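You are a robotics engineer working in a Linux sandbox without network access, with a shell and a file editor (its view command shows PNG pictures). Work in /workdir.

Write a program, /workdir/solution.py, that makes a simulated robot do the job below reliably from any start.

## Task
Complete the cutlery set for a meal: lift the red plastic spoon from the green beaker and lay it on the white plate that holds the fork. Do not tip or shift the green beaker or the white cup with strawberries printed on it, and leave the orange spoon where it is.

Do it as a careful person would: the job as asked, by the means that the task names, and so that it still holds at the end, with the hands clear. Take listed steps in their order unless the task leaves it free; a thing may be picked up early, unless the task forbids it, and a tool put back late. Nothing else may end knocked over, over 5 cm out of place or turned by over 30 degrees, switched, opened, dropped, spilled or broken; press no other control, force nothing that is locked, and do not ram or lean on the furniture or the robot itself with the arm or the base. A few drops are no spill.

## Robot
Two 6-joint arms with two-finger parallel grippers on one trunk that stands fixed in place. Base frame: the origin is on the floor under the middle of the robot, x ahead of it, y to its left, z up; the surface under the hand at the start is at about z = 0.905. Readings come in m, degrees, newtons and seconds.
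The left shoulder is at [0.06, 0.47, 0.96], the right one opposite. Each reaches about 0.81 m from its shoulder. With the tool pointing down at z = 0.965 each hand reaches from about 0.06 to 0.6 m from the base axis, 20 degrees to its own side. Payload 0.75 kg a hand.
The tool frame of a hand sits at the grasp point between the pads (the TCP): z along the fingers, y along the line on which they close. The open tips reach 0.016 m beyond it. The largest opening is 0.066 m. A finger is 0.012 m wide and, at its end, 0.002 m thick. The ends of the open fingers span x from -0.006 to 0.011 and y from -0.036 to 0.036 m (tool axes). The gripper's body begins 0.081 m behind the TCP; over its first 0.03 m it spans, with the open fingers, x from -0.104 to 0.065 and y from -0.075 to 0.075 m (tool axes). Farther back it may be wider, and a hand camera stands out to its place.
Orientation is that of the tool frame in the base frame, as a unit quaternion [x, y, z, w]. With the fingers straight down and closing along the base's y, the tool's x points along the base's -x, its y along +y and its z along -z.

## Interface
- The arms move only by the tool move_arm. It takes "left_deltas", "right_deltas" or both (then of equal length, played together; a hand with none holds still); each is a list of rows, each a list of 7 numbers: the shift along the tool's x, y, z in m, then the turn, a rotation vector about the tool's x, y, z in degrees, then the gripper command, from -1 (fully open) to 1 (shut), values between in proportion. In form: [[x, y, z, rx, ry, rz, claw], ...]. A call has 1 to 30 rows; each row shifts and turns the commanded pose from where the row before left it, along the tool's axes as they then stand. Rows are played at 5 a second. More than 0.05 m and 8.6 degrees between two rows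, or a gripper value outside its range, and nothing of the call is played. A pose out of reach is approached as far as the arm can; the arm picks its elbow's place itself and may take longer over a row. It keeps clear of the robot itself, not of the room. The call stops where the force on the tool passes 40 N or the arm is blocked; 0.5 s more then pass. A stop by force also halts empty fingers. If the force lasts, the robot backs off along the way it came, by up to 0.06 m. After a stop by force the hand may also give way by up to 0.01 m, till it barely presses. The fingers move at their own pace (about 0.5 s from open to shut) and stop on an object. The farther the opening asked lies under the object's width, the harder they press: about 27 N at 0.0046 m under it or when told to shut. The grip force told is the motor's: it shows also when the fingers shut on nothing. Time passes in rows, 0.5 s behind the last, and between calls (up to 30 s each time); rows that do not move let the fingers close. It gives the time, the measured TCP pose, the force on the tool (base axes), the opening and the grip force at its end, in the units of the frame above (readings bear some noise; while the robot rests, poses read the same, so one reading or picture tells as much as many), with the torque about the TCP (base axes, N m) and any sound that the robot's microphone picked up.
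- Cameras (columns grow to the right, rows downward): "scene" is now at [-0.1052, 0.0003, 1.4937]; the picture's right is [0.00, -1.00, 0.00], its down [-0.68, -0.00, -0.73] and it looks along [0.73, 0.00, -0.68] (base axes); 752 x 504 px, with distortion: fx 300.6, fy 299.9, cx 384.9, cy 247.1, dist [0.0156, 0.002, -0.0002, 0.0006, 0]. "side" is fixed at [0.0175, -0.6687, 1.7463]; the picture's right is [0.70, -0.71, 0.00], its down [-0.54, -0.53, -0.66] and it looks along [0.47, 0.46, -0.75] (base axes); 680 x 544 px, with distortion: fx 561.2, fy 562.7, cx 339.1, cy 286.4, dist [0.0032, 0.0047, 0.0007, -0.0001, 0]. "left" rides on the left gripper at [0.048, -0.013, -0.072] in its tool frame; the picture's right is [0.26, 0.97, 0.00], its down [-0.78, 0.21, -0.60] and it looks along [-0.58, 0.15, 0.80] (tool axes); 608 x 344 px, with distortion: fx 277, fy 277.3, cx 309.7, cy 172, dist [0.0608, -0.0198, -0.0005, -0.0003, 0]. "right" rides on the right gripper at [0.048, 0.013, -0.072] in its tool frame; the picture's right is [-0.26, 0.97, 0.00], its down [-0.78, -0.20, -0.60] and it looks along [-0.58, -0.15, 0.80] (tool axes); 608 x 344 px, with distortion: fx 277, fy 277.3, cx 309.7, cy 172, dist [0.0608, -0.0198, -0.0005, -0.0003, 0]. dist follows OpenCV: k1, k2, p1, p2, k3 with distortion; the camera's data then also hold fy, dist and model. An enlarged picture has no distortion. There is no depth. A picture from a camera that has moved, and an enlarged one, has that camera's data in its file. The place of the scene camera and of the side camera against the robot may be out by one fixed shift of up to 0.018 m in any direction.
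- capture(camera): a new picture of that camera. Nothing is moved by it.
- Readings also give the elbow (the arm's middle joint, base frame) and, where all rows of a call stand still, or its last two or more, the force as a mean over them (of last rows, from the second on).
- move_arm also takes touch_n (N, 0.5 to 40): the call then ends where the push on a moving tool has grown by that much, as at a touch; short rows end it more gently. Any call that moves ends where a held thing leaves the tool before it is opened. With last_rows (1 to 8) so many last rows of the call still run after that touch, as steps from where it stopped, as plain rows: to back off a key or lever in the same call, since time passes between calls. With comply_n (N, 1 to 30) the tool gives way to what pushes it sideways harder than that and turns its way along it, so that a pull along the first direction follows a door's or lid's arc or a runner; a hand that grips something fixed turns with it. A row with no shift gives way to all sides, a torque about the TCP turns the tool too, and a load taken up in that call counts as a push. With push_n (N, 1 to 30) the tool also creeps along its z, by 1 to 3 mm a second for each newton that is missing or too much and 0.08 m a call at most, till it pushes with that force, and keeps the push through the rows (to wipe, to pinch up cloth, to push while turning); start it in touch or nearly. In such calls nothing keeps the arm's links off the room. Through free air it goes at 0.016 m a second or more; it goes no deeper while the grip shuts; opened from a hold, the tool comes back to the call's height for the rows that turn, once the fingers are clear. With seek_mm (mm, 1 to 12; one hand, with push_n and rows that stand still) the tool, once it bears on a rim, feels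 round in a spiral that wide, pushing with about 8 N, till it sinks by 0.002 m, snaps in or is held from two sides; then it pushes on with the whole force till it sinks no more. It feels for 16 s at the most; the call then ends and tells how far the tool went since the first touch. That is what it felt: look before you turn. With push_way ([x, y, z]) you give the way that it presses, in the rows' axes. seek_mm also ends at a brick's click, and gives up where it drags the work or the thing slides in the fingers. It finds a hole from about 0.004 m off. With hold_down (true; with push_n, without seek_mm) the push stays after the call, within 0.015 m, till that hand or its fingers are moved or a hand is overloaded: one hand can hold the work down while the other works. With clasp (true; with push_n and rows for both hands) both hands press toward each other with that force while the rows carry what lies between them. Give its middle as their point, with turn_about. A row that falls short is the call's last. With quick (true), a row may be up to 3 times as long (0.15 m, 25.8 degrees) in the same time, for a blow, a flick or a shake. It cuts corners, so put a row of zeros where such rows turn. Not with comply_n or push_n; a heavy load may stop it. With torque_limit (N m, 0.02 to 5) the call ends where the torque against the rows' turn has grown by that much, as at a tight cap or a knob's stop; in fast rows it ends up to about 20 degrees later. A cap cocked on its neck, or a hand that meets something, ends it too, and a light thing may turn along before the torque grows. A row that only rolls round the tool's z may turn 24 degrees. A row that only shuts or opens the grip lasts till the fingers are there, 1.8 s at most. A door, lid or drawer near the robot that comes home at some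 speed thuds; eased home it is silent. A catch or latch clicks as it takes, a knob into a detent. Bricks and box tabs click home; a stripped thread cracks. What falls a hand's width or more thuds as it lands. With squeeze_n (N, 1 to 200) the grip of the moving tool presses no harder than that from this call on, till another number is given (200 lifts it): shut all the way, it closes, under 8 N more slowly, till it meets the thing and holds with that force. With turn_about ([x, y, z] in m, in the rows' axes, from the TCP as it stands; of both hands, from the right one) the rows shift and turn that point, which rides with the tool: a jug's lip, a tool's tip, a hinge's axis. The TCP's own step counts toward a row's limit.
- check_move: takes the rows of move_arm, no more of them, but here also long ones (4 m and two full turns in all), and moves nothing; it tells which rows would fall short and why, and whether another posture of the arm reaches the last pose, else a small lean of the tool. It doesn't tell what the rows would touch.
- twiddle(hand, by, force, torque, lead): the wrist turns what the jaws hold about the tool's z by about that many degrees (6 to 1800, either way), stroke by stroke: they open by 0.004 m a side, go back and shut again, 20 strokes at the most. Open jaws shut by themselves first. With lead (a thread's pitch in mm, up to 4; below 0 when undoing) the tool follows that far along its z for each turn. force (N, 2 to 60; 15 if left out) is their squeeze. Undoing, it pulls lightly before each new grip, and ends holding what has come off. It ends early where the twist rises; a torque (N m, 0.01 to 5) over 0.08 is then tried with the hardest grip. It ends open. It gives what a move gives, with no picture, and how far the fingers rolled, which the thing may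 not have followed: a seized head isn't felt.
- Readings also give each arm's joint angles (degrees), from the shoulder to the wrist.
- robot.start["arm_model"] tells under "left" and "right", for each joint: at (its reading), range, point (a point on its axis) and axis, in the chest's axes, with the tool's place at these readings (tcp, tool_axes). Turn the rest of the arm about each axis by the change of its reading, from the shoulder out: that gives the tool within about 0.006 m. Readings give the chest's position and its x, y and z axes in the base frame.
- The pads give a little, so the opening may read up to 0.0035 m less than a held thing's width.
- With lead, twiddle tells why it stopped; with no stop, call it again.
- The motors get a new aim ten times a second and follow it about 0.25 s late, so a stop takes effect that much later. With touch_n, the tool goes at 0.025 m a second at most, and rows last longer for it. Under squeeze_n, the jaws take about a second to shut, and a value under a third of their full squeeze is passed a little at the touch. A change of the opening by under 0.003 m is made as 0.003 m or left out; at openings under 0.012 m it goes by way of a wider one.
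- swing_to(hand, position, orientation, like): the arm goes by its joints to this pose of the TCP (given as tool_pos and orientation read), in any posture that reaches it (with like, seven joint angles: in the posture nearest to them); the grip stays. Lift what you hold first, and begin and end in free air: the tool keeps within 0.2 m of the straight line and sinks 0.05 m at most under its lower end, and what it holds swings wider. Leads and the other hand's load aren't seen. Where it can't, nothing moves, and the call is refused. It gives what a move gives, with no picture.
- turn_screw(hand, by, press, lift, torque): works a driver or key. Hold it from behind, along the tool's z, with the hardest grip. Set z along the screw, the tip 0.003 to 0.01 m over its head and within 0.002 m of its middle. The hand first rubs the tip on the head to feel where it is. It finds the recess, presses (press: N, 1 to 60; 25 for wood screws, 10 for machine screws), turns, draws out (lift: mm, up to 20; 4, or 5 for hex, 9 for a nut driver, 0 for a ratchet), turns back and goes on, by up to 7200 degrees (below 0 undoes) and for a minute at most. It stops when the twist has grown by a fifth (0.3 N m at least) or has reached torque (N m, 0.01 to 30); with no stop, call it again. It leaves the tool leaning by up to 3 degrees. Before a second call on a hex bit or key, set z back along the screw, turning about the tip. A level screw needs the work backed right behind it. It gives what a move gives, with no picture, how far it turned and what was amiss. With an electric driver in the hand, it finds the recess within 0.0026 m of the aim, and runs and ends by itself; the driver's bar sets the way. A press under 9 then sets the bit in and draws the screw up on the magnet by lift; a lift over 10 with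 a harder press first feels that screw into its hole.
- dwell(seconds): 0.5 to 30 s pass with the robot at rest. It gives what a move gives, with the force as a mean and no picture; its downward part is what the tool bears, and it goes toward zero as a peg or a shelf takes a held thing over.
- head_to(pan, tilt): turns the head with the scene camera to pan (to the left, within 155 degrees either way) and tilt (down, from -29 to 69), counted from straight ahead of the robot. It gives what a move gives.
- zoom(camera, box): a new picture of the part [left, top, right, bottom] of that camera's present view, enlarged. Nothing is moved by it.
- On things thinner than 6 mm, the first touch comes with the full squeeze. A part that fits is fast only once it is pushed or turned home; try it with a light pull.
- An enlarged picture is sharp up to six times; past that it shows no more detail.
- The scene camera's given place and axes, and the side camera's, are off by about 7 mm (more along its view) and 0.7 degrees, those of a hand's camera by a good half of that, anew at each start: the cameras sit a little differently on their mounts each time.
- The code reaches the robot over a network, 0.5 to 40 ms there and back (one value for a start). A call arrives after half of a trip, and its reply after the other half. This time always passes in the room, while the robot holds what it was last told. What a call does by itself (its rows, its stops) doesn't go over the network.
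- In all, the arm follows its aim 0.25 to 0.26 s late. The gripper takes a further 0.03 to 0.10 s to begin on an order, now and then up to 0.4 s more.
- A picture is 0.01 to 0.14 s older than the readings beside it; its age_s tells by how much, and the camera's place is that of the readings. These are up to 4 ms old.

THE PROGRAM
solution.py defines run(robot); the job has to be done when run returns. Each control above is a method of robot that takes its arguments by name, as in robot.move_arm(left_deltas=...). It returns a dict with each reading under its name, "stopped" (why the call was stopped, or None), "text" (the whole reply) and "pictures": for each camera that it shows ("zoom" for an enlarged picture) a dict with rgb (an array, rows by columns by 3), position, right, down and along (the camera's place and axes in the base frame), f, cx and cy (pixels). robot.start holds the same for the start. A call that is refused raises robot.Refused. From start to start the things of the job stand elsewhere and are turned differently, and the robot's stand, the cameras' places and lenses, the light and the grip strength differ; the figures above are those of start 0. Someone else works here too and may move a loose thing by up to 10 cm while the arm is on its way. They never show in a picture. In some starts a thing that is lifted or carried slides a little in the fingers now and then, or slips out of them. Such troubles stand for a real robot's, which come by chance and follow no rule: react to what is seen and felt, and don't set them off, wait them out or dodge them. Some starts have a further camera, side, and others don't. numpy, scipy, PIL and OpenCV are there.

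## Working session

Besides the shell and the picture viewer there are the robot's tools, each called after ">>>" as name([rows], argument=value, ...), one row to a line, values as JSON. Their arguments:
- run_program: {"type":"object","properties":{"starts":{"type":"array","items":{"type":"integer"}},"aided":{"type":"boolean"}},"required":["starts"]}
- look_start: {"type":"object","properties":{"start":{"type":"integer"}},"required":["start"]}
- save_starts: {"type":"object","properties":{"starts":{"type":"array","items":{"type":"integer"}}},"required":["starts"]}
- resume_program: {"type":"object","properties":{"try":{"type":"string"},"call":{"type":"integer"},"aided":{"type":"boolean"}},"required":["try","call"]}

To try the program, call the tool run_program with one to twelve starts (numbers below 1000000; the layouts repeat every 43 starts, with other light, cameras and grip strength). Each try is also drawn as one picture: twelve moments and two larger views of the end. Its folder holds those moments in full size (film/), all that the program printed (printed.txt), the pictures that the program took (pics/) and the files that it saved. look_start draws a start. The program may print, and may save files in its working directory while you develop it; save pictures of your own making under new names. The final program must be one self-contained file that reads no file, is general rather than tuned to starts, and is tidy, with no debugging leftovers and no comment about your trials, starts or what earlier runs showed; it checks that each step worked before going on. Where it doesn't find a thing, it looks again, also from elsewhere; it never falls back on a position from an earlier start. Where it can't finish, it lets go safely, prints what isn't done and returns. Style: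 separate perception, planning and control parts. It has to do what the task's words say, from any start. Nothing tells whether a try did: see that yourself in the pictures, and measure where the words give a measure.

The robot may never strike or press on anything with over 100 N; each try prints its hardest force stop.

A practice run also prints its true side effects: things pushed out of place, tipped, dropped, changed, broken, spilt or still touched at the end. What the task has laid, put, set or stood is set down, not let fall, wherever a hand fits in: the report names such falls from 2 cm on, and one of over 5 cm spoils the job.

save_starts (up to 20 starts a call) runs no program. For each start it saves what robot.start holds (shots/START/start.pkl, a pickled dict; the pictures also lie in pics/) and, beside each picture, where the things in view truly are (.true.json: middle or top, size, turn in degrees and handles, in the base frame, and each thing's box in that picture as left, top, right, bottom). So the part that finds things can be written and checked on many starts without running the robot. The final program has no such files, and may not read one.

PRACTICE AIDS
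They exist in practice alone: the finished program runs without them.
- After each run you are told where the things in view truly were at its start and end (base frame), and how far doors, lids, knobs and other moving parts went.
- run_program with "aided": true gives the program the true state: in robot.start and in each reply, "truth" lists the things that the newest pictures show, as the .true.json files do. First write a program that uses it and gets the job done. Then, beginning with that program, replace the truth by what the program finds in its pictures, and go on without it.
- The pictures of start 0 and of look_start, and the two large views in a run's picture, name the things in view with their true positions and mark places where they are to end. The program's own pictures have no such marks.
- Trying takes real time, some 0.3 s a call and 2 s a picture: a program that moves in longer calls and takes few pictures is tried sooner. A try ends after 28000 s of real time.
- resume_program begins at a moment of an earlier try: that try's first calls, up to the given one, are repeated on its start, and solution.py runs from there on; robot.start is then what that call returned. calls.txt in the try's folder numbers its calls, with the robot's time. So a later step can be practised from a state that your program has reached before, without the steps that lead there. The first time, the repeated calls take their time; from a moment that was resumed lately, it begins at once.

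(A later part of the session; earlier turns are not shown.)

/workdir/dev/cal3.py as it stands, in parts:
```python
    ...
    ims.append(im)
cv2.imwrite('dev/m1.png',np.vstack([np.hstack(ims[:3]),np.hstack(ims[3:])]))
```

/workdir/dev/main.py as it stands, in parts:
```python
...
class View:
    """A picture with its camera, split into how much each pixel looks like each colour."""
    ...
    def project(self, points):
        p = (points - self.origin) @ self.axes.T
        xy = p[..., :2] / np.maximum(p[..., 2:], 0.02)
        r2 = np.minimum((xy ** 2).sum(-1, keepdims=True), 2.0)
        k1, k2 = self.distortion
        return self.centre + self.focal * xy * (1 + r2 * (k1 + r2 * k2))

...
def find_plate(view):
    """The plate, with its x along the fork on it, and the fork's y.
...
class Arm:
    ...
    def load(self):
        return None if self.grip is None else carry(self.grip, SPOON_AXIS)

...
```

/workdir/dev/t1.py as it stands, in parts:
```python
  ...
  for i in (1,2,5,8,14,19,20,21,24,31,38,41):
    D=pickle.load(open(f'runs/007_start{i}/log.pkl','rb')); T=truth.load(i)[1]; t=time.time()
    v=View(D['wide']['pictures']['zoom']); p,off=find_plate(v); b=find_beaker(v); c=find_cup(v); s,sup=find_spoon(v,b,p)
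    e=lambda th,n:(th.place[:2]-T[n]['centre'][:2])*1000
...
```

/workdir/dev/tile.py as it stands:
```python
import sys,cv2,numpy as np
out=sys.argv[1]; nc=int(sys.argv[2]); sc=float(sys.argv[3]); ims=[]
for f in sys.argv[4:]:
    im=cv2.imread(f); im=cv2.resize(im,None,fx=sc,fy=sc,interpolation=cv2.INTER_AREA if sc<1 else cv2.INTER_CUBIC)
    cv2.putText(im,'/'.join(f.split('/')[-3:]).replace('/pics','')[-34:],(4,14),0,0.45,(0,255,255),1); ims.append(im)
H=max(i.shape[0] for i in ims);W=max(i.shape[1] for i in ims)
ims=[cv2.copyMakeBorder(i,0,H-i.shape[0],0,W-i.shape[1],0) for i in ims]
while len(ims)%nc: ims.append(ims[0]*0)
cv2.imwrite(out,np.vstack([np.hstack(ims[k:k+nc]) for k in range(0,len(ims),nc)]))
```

```bash
cd /workdir && for i in 19 20 22 5 8; do echo == $i; grep -v settle runs/010_start$i/notes.txt | cut -c1-170; done
```

```text
== 19
[5 5s] survey rim spoon[649.2 -96.8 993. ] beaker[614.6 -87.6] cup[ 649.1 -217.7] plate[605.1 149.7]
[7 11s]   fit01 r99 q [82. 89.] [120, 76] d [ 0.2 -6.   3. ] [0.  2.2 0.6]
[7 11s] TAKE right x-40 roll0 lean-51 flip1 skew12 cam [2.4 0.6 8. ]
[10 16s]   fit02 r45 q [84. 75.] [108, 32] d [-0.7 -1.6 -2.3] [ 0.2  0.3 -0.1]
[12 17s]   fit03 r27 q [78. 62.] [124, 40] d [-0.4 -0.8  0. ] [0.1 0.3 0.2]
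[16 21s]   fit04 r21 q [50. 69.] [94, 29] d [-0.6 -0.5  0.6] [-0.  -0.2 -0.1]
[18 24s] shut r opening 24.1 force 32.3
[20 26s]   fit05 r40 q [61.] [64] d [ 0.5  0.2 -0. ] [ 0.1 -0.3  0.1]
[20 26s]   fit06 r40 q [35.] [37] d [-0.  -0.1  0.2] [ -0.1 -11.6  -0.1]
[20 26s] check_grip r opening 24.1 pinch[-41.1   0.2   4.6] roll-0 lean-51 skew0
[22 35s]   fit07 r40 q [80.] [65] d [ 0.2  0.3 -0.6] [0.1 0.1 0.2]
[22 35s] check_grip r opening 24.1 pinch[-43.    0.5   4.9] roll-0 lean-51 skew0
[24 40s]   fit08 r99 q [97.] [97] d [ 0.3 -4.4  0.2] [-0.   2.   2.4]
[24 40s] TAKE left x60 roll0 lean27 flip0 skew0 cam [  1.8  -0.  -14. ]
[27 43s]   fit09 r45 q [92.] [103] d [-1.4  0.5 -0.1] [-0. -0. -0.]
[29 44s]   fit10 r27 q [92.] [105] d [-0.8  0.7 -0.4] [-0.   0.1  0. ]
[35 50s]   fit11 r21 q [91.] [106] d [-1.2  1.4 -0.9] [0.1 0.1 0.1]
[37 52s] shut l opening 13.9 force 33.1
[38 52s]   fit12 r40 q [96.] [28] d [ 0.5 -0.1  0.7] [-0.1  0.1 -0.3]
[38 52s] check_grip l opening 13.9 pinch[60.3  0.2 -0.9] roll-2 lean27 skew0
[43 64s]   fit13 r40 q [100.] [47] d [ 2.1 -1.1  4.5] [-0.2  0.1  0.4]
[43 64s]   fit14 r40 q [100.] [46] d [ 1.7 -1.   3.9] [-0.1 -0.1  0.6]
[43 64s] check_grip l opening 13.9 pinch[59.8  1.2 -5. ] roll-1 lean27 skew-0
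[45 69s]   fit15 r40 q [100.] [28] d [-1.3  0.7 -2.8] [-0.1 -0.2 -0.5]
[45 69s] check_grip l opening 13.9 pinch[60.2  0.5 -1.9] roll-1 lean27 skew0
[48 69s]   fit16 r99 q [100.] [50] d [ 2.1 -2.1 -1.9] [-1.4 -0.8  1.4]
[58 78s] touch_down l True read z 0.9282 corrected [543.4 123.5 929. ]
[60 82s] lay done
[65 88s] survey plate spoon[604.1 112.5 913.6] beaker[615.3 -87.6] cup[ 649.1 -217.7] plate[603.7 147.7]
[65 88s] END
== 20
[5 5s] survey rim spoon[ 757.1 -122.6  993. ] beaker[ 718.8 -138.6] cup[ 681.9 -356.2] plate[639.   62.7]
[8 7s] survey rim spoon[ 757.1 -122.6  993. ] beaker[ 718.8 -138.6] cup[ 681.9 -356.2] plate[638.9  62.7]
[11 9s] survey rim spoon[ 757.1 -122.6  993. ] beaker[ 718.8 -138.6] cup[ 681.9 -356.2] plate[638.9  62.7]
[14 11s] survey rim spoon[ 757.1 -122.6  993. ] beaker[ 718.8 -138.6] cup[ 681.9 -356.2] plate[638.9  62.7]
[17 12s] survey rim spoon[ 757.1 -122.6  993. ] beaker[ 718.8 -138.6] cup[ 681.9 -356.2] plate[638.9  62.7]
[20 14s] survey rim spoon[ 757.  -122.6  993. ] beaker[ 718.8 -138.6] cup[ 681.9 -356.2] plate[638.9  62.7]
[20 14s] END
== 22
[5 4s] survey rim spoon[525.6  -8.7 993. ] beaker[516.4  27. ] cup[ 585.9 -141.5] plate[603.6 209.5]
[7 11s]   fit01 r99 q [96. 92.] [149, 65] d [-12.3   2.3  -4. ] [ 0.1 -1.3  0.5]
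[7 11s] TAKE left x30 roll-12 lean-48 flip0 skew0 cam [-0.  -1.2  0. ]
[10 14s]   fit02 r45 q [98. 85.] [108, 27] d [0.8 3.  3.4] [-0.3 -0.3 -0.1]
[14 17s]   fit03 r27 q [95. 75.] [93, 16] d [ 0.8 -0.   0.2] [-0. -0.  0.]
[20 24s]   fit04 r21 q [ 93. 100.] [85, 15] d [ 1.  -0.2  0.2] [-0.1 -0.   0.1]
[25 30s] shut l opening 11.6 force 33.0
[27 32s]   fit05 r40 q [97.] [32] d [ 0.6  0.  -0.4] [0.  2.3 0.1]
[27 32s]   fit06 r40 q [100.] [31] d [ 0.5  0.1 -0.5] [-0.2  1.9  0.1]
[27 32s] check_grip l opening 11.6 pinch[30.2 -0.   0.7] roll-2 lean-50 skew-0
[29 38s]   fit07 r40 q [100.] [33] d [-0.6 -0.5  0.1] [ 0.3  1.9 -0.2]
[29 38s] check_grip l opening 11.6 pinch[29.3  0.5  0.2] roll-2 lean-52 skew0
[32 46s]   fit08 r99 q [81.] [118] d [ -5.9 -14.3   2.1] [ 3.4 -1.7  3. ]
[32 46s] TAKE right x60 roll-90 lean18 flip0 skew0 cam [-1.8 -1.8  2. ]
[35 50s]   fit09 r45 q [61.] [56] d [-3.  -0.9 -1.4] [-0.3 -0.3 -0.2]
[37 51s]   fit10 r27 q [75.] [53] d [0.6 0.  0.6] [-0.2  0.2 -0.1]
[39 53s]   fit11 r21 q [83.] [52] d [-0.3  0.2 -0. ] [-0.1  0.1 -0.2]
[41 56s] shut r opening 2.3 force 33.1
[42 56s]   fit12 r40 q [0.] [4] d [-0. -0.  0.] [0. 0. 0.]
[42 56s] check_grip r opening 2.3 pinch[60.   0.   2.5] roll-90 lean18 skew0
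[47 65s]   fit13 r40 q [0.] [6] d [-0. -0.  0.] [0. 0. 0.]
[47 65s]   fit14 r40 q [0.] [6] d [-0. -0.  0.] [0. 0. 0.]
[47 65s] check_grip r opening 2.3 pinch[60.   0.   2.5] roll-90 lean18 skew0
[50 69s]   fit15 r40 q [0.] [4] d [0. 0. 0.] [ 0.  0. -0.]
[50 69s] check_grip r opening 2.3 pinch[60.   0.   2.5] roll-90 lean18 skew0
[52 74s]   fit16 r99 q [94.] [114] d [ 3.3  2.5 21.4] [2.3 0.1 0.4]
[52 74s] TAKE left x-12 roll0 lean-18 flip1 skew0 cam [-0.  -1.2  0. ]
[55 76s]   fit17 r45 q [100.] [75] d [ 0.7 -1.2 -3. ] [0.2 0.1 0.2]
[57 78s]   fit18 r27 q [96.] [81] d [-0.5  1.6  0.4] [ 0.  -0.1  0. ]
[59 79s]   fit19 r21 q [98.] [81] d [-0.8  0.4  2. ] [ 0.  -0.2 -0. ]
[64 85s] shut l opening 7.8 force 33.2
[65 85s]   fit20 r40 q [100.] [37] d [ 0.3 -0.4  0.8] [-0.3 -0.1 -0.9]
[65 85s] check_grip l opening 7.8 pinch[-11.8  -0.4  -0.9] roll0 lean-18 skew-1
[71 99s]   fit21 r40 q [100.] [32] d [ 1.8 -0.7  2.4] [-0.5 -1.8 -1.2]
[71 99s]   fit22 r40 q [100.] [33] d [ 1.6 -0.3  2. ] [-0.1 -0.9 -0.4]
[71 99s] check_grip l opening 7.8 pinch[-14.3  -0.8  -2.8] roll2 lean-20 skew-1
[73 102s]   fit23 r40 q [100.] [37] d [-1.1  0.2 -1.1] [0.  3.5 0.4]
[73 102s] check_grip l opening 7.8 pinch[-12.   -0.5  -1.4] roll-1 lean-16 skew-1
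[76 102s]   fit24 r99 q [100.] [49] d [ 3.1  8.8 -1. ] [-1.3  0.6  0.4]
[86 112s] touch_down l True read z 0.9296 corrected [588.3 176.6 927.2]
[88 115s] lay done
[93 122s] survey plate spoon[604.  176.4 913.2] beaker[515.9  26.9] cup[ 585.9 -141.5] plate[603.6 209.7]
[93 122s] END
== 5
[5 5s] survey rim spoon[619.6 -53.1 993. ] beaker[585.1 -50.4] cup[ 477.2 -224.6] plate[566.8 142.6]
[7 12s]   fit01 r99 q [100. 100.] [144, 69] d [-9.  -1.  -1.2] [ 0.5 -0.4  0.5]
[7 12s] TAKE right x40 roll-60 lean-30 flip1 skew0 cam [  2.4  -2.4 -10. ]
[10 16s]   fit02 r45 q [100. 100.] [54, 19] d [0.  1.1 1.1] [ 0.1  0.1 -0.4]
[13 18s]   fit03 r27 q [100. 100.] [65, 27] d [-0.2  0.  -0.1] [ 0.1 -0.  -0. ]
[15 20s]   fit04 r21 q [100.  91.] [73, 34] d [-0.2 -0.2 -0.5] [-0.1 -0.1 -0. ]
[17 23s] shut r opening 2.3 force 33.4
[19 25s]   fit05 r40 q [100.] [38] d [-2.7 -0.9 -3.8] [ 0.3 -1.6 -0.9]
[19 25s]   fit06 r40 q [100.] [34] d [-0.9 -0.3 -3.2] [-0.4  1.2  0.5]
[19 25s] check_grip r opening 2.3 pinch[41.5 -4.3  2.2] roll-81 lean-32 skew-1
[21 30s]   fit07 r40 q [100.] [37] d [0.3 0.1 0.4] [-0.1 -1.2  0. ]
[21 30s] check_grip r opening 2.3 pinch[41.4 -3.9  2.1] roll-83 lean-33 skew-1
[23 35s]   fit08 r99 q [94.] [90] d [ 4.1 -5.7  4.2] [-4.6 -2.7 -2.7]
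[23 35s] TAKE left x-12 roll90 lean0 flip1 skew0 cam [ 1.8 -0.  -4. ]
[26 38s]   fit09 r45 q [78.] [58] d [ 0.2 -2.6  1.2] [-0.   0.3  0.9]
[28 39s]   fit10 r27 q [78.] [54] d [-0.2 -0.6 -0.2] [0. 0. 0.]
[31 42s]   fit11 r21 q [79.] [53] d [ 0.5 -0.9  0.8] [-0.1 -0.  -0.1]
[33 45s] shut l opening 2.3 force 32.6
[34 45s]   fit12 r40 q [78.] [46] d [ 0.3  1.  -1.9] [-0.5  9.1  1.1]
[34 45s] check_grip l opening 2.3 pinch[-11.7   1.8   1.7] roll85 lean9 skew1
[39 57s]   fit13 r40 q [80.] [46] d [ 1.2  1.5 -2.7] [-0.8 14.2  1.6]
[39 57s]   fit14 r40 q [83.] [46] d [ 0.9  0.7 -1.3] [-0.2  4.9  0.1]
[39 57s] check_grip l opening 2.3 pinch[-12.9   2.7   1.2] roll86 lean14 skew2
[41 60s]   fit15 r40 q [89.] [46] d [-0.4 -0.1  0.6] [ 0.3 -3.1 -1. ]
[41 60s] check_grip l opening 2.3 pinch[-12.1   2.    1.2] roll88 lean11 skew1
[44 60s]   fit16 r99 q [82.] [11] d [-1.8 -4.3  0.7] [ 1.  -0.4  0.2]
[55 70s] touch_down l True read z 0.9308 corrected [571.   98.5 930.8]
[57 74s] lay done
[62 82s] survey plate spoon[592.3  93.9 913.5] beaker[585.6 -50.2] cup[ 477.2 -224.6] plate[566.8 142.6]
[62 82s] END
== 8
[5 5s] survey rim spoon[585.  -11.9 993. ] beaker[613.5  10. ] cup[ 546.8 -109.5] plate[611.8 250. ]
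[7 12s]   fit01 r99 q [81. 98.] [153, 66] d [7.  1.3 5. ] [-0.4  0.8 -0.5]
[7 12s] TAKE left x20 roll-78 lean-6 flip0 skew0 cam [-0.6  0.6 -6. ]
[10 16s]   fit02 r45 q [63. 81.] [145, 27] d [-1.4 -0.3  3.2] [-0.6 -0.2 -0.4]
[12 18s]   fit03 r27 q [66. 79.] [148, 28] d [-0.9  0.4  0.8] [-0.1 -0.1  0. ]
[16 22s]   fit04 r21 q [72. 57.] [148, 23] d [-0.4  0.6  0.1] [-0.1 -0.   0.1]
[18 25s] shut l opening 2.6 force 23.4
[20 27s]   fit05 r40 q [92.] [24] d [ 1.1  1.5 -3.8] [-0.5  6.   0.8]
[20 27s]   fit06 r40 q [84.] [25] d [ 1.   1.1 -3. ] [-0.1  8.3  1. ]
[20 27s] check_grip l opening 2.4 pinch[20.7 -3.9  0.9] roll89 lean-12 skew-1
[22 31s]   fit07 r40 q [100.] [24] d [ 0.7  0.9 -2. ] [-0.7 -0.5 -0.1]
[22 31s] check_grip l opening 2.4 pinch[21.1 -6.   0.7] roll-83 lean-11 skew-1
[25 31s]   fit08 r99 q [100.] [21] d [2.6 5.6 1.4] [-0.7  0.5 -0.7]
[35 41s] touch_down l True read z 0.9376 corrected [608.3 203.3 932.9]
[37 44s] lay done
[42 53s] survey plate spoon[633.4 200.3 913.8] beaker[614.6  10.1] cup[ 549.8 -109.5] plate[611.7 250.1]
[42 53s] END
```

View /workdir/runs/010_start8/film.png

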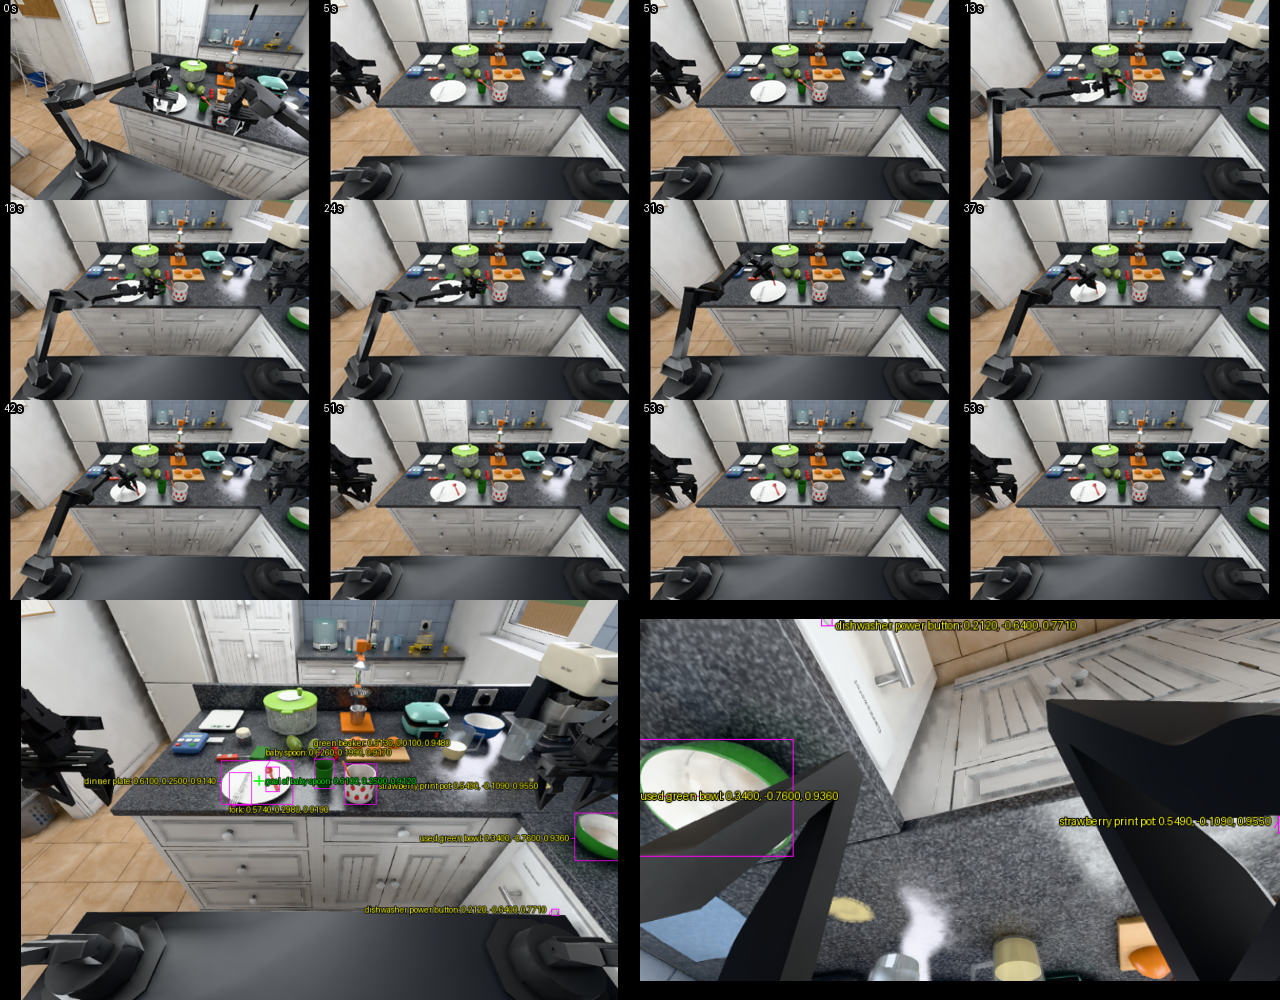

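```bash
cd /workdir && cat > dev/ends.py <<'E'
import sys,glob,cv2,numpy as np,pickle
sys.path.insert(0,'dev'); from main import *
ims=[]
for d in sys.argv[1:]:
    s,L=pickle.load(open(d+'/log.pkl','rb')); z=[r['pictures']['zoom'] for n,k,r in L if n=='zoom'][-1]
    v=View(z); c=v.project(np.array([[.8,.4,.93],[.42,-.42,.93],[.42,.4,.93]])); im=np.ascontiguousarray(z['rgb'][...,::-1])
    H,W=im.shape[:2]; im=cv2.resize(im,(640,int(H*640/W)),interpolation=cv2.INTER_AREA); h=im.shape[0]; im=im[max(0,h//2-125):h//2+125]
    im=cv2.copyMakeBorder(im,0,250-im.shape[0],0,0,0); cv2.putText(im,d.split('/')[-1],(4,14),0,.5,(0,255,255),1); ims.append(im)
while len(ims)%2: ims.append(ims[0]*0)
cv2.imwrite('dev/m1.png',np.vstack([np.hstack(ims[k:k+2]) for k in range(0,len(ims),2)]))
E
python3 dev/ends.py runs/010_start{19,22,5,8}; ls runs/010_start8 runs/010_start8/film; cat runs/010_start8/calls.txt | head -5 | cut -c1-200
```

```text
runs/010_start8:
calls.txt
film
film.png
fit01.jpg
fit02.jpg
fit03.jpg
fit04.jpg
fit05.jpg
fit06.jpg
fit07.jpg
fit08.jpg
log.pkl
notes.txt
pics
printed.txt
solution.py

runs/010_start8/film:
00_0s.png
01_5s.png
02_5s.png
03_13s.png
04_18s.png
05_24s.png
06_31s.png
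07_37s.png
08_42s.png
09_51s.png
10_53s.png
11_53s.png
1 2.0 s swing_to
2 3.9 s swing_to
3 5.2 s head_to
4 5.2 s capture
5 5.3 s zoom
```

View /workdir/dev/m1.png

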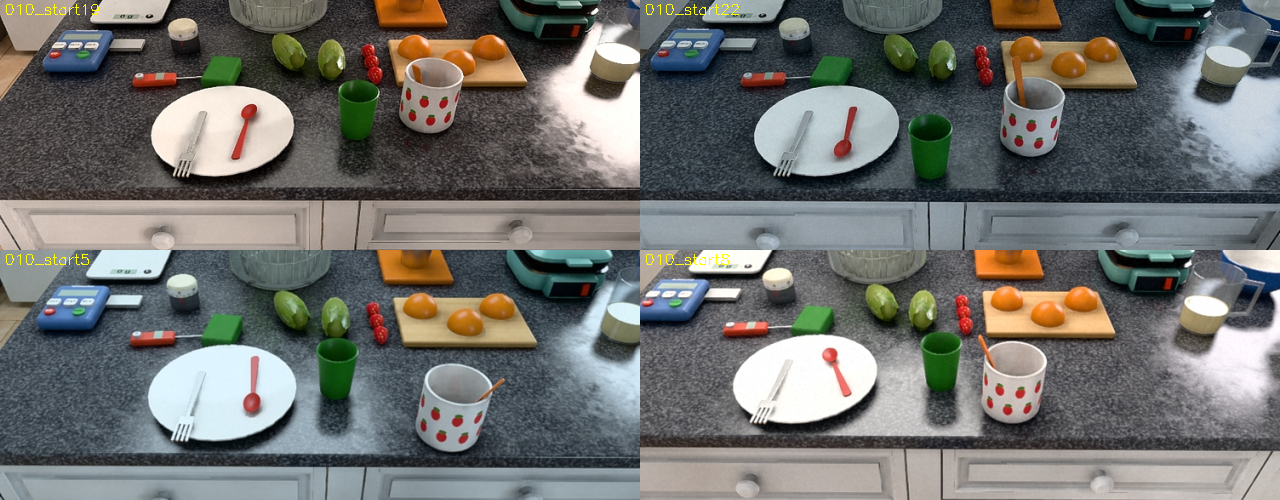

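```bash
cd /workdir && cat > dev/ends2.py <<'E'
import sys,glob,cv2,numpy as np,pickle
sys.path.insert(0,'dev'); from main import *
ims=[]
for d in sys.argv[1:]:
    s,L=pickle.load(open(d+'/log.pkl','rb')); z=[r['pictures']['zoom'] for n,k,r in L if n=='zoom'][-1]
    v=View(z); p=find_plate(v); c=v.project(p[0].place+(0,-.03,0.01)) if p else v.size/2; im=np.ascontiguousarray(z['rgb'][...,::-1])
    k=v.focal[0]/ 9; im=cv2.getRectSubPix(im,(int(2.4*k),int(1.6*k)),tuple(map(float,c))); im=cv2.resize(im,(320,213),interpolation=cv2.INTER_CUBIC)
    cv2.putText(im,d.split('/')[-1],(4,14),0,.5,(0,255,255),1); ims.append(im)
while len(ims)%4: ims.append(ims[0]*0)
cv2.imwrite('dev/m1.png',np.vstack([np.hstack(ims[k:k+4]) for k in range(0,len(ims),4)]))
E
python3 dev/ends2.py runs/010_start{19,22,5,8} runs/009_start{8,21,20} runs/008_start6; python3 dev/tile.py dev/m2.png 3 0.7 runs/010_start8/fit0{3,4,5,7,8}.jpg runs/010_start5/fit1{5,6}.jpg runs/010_start5/film/0{8,9}*
```

```text
(no output)
```

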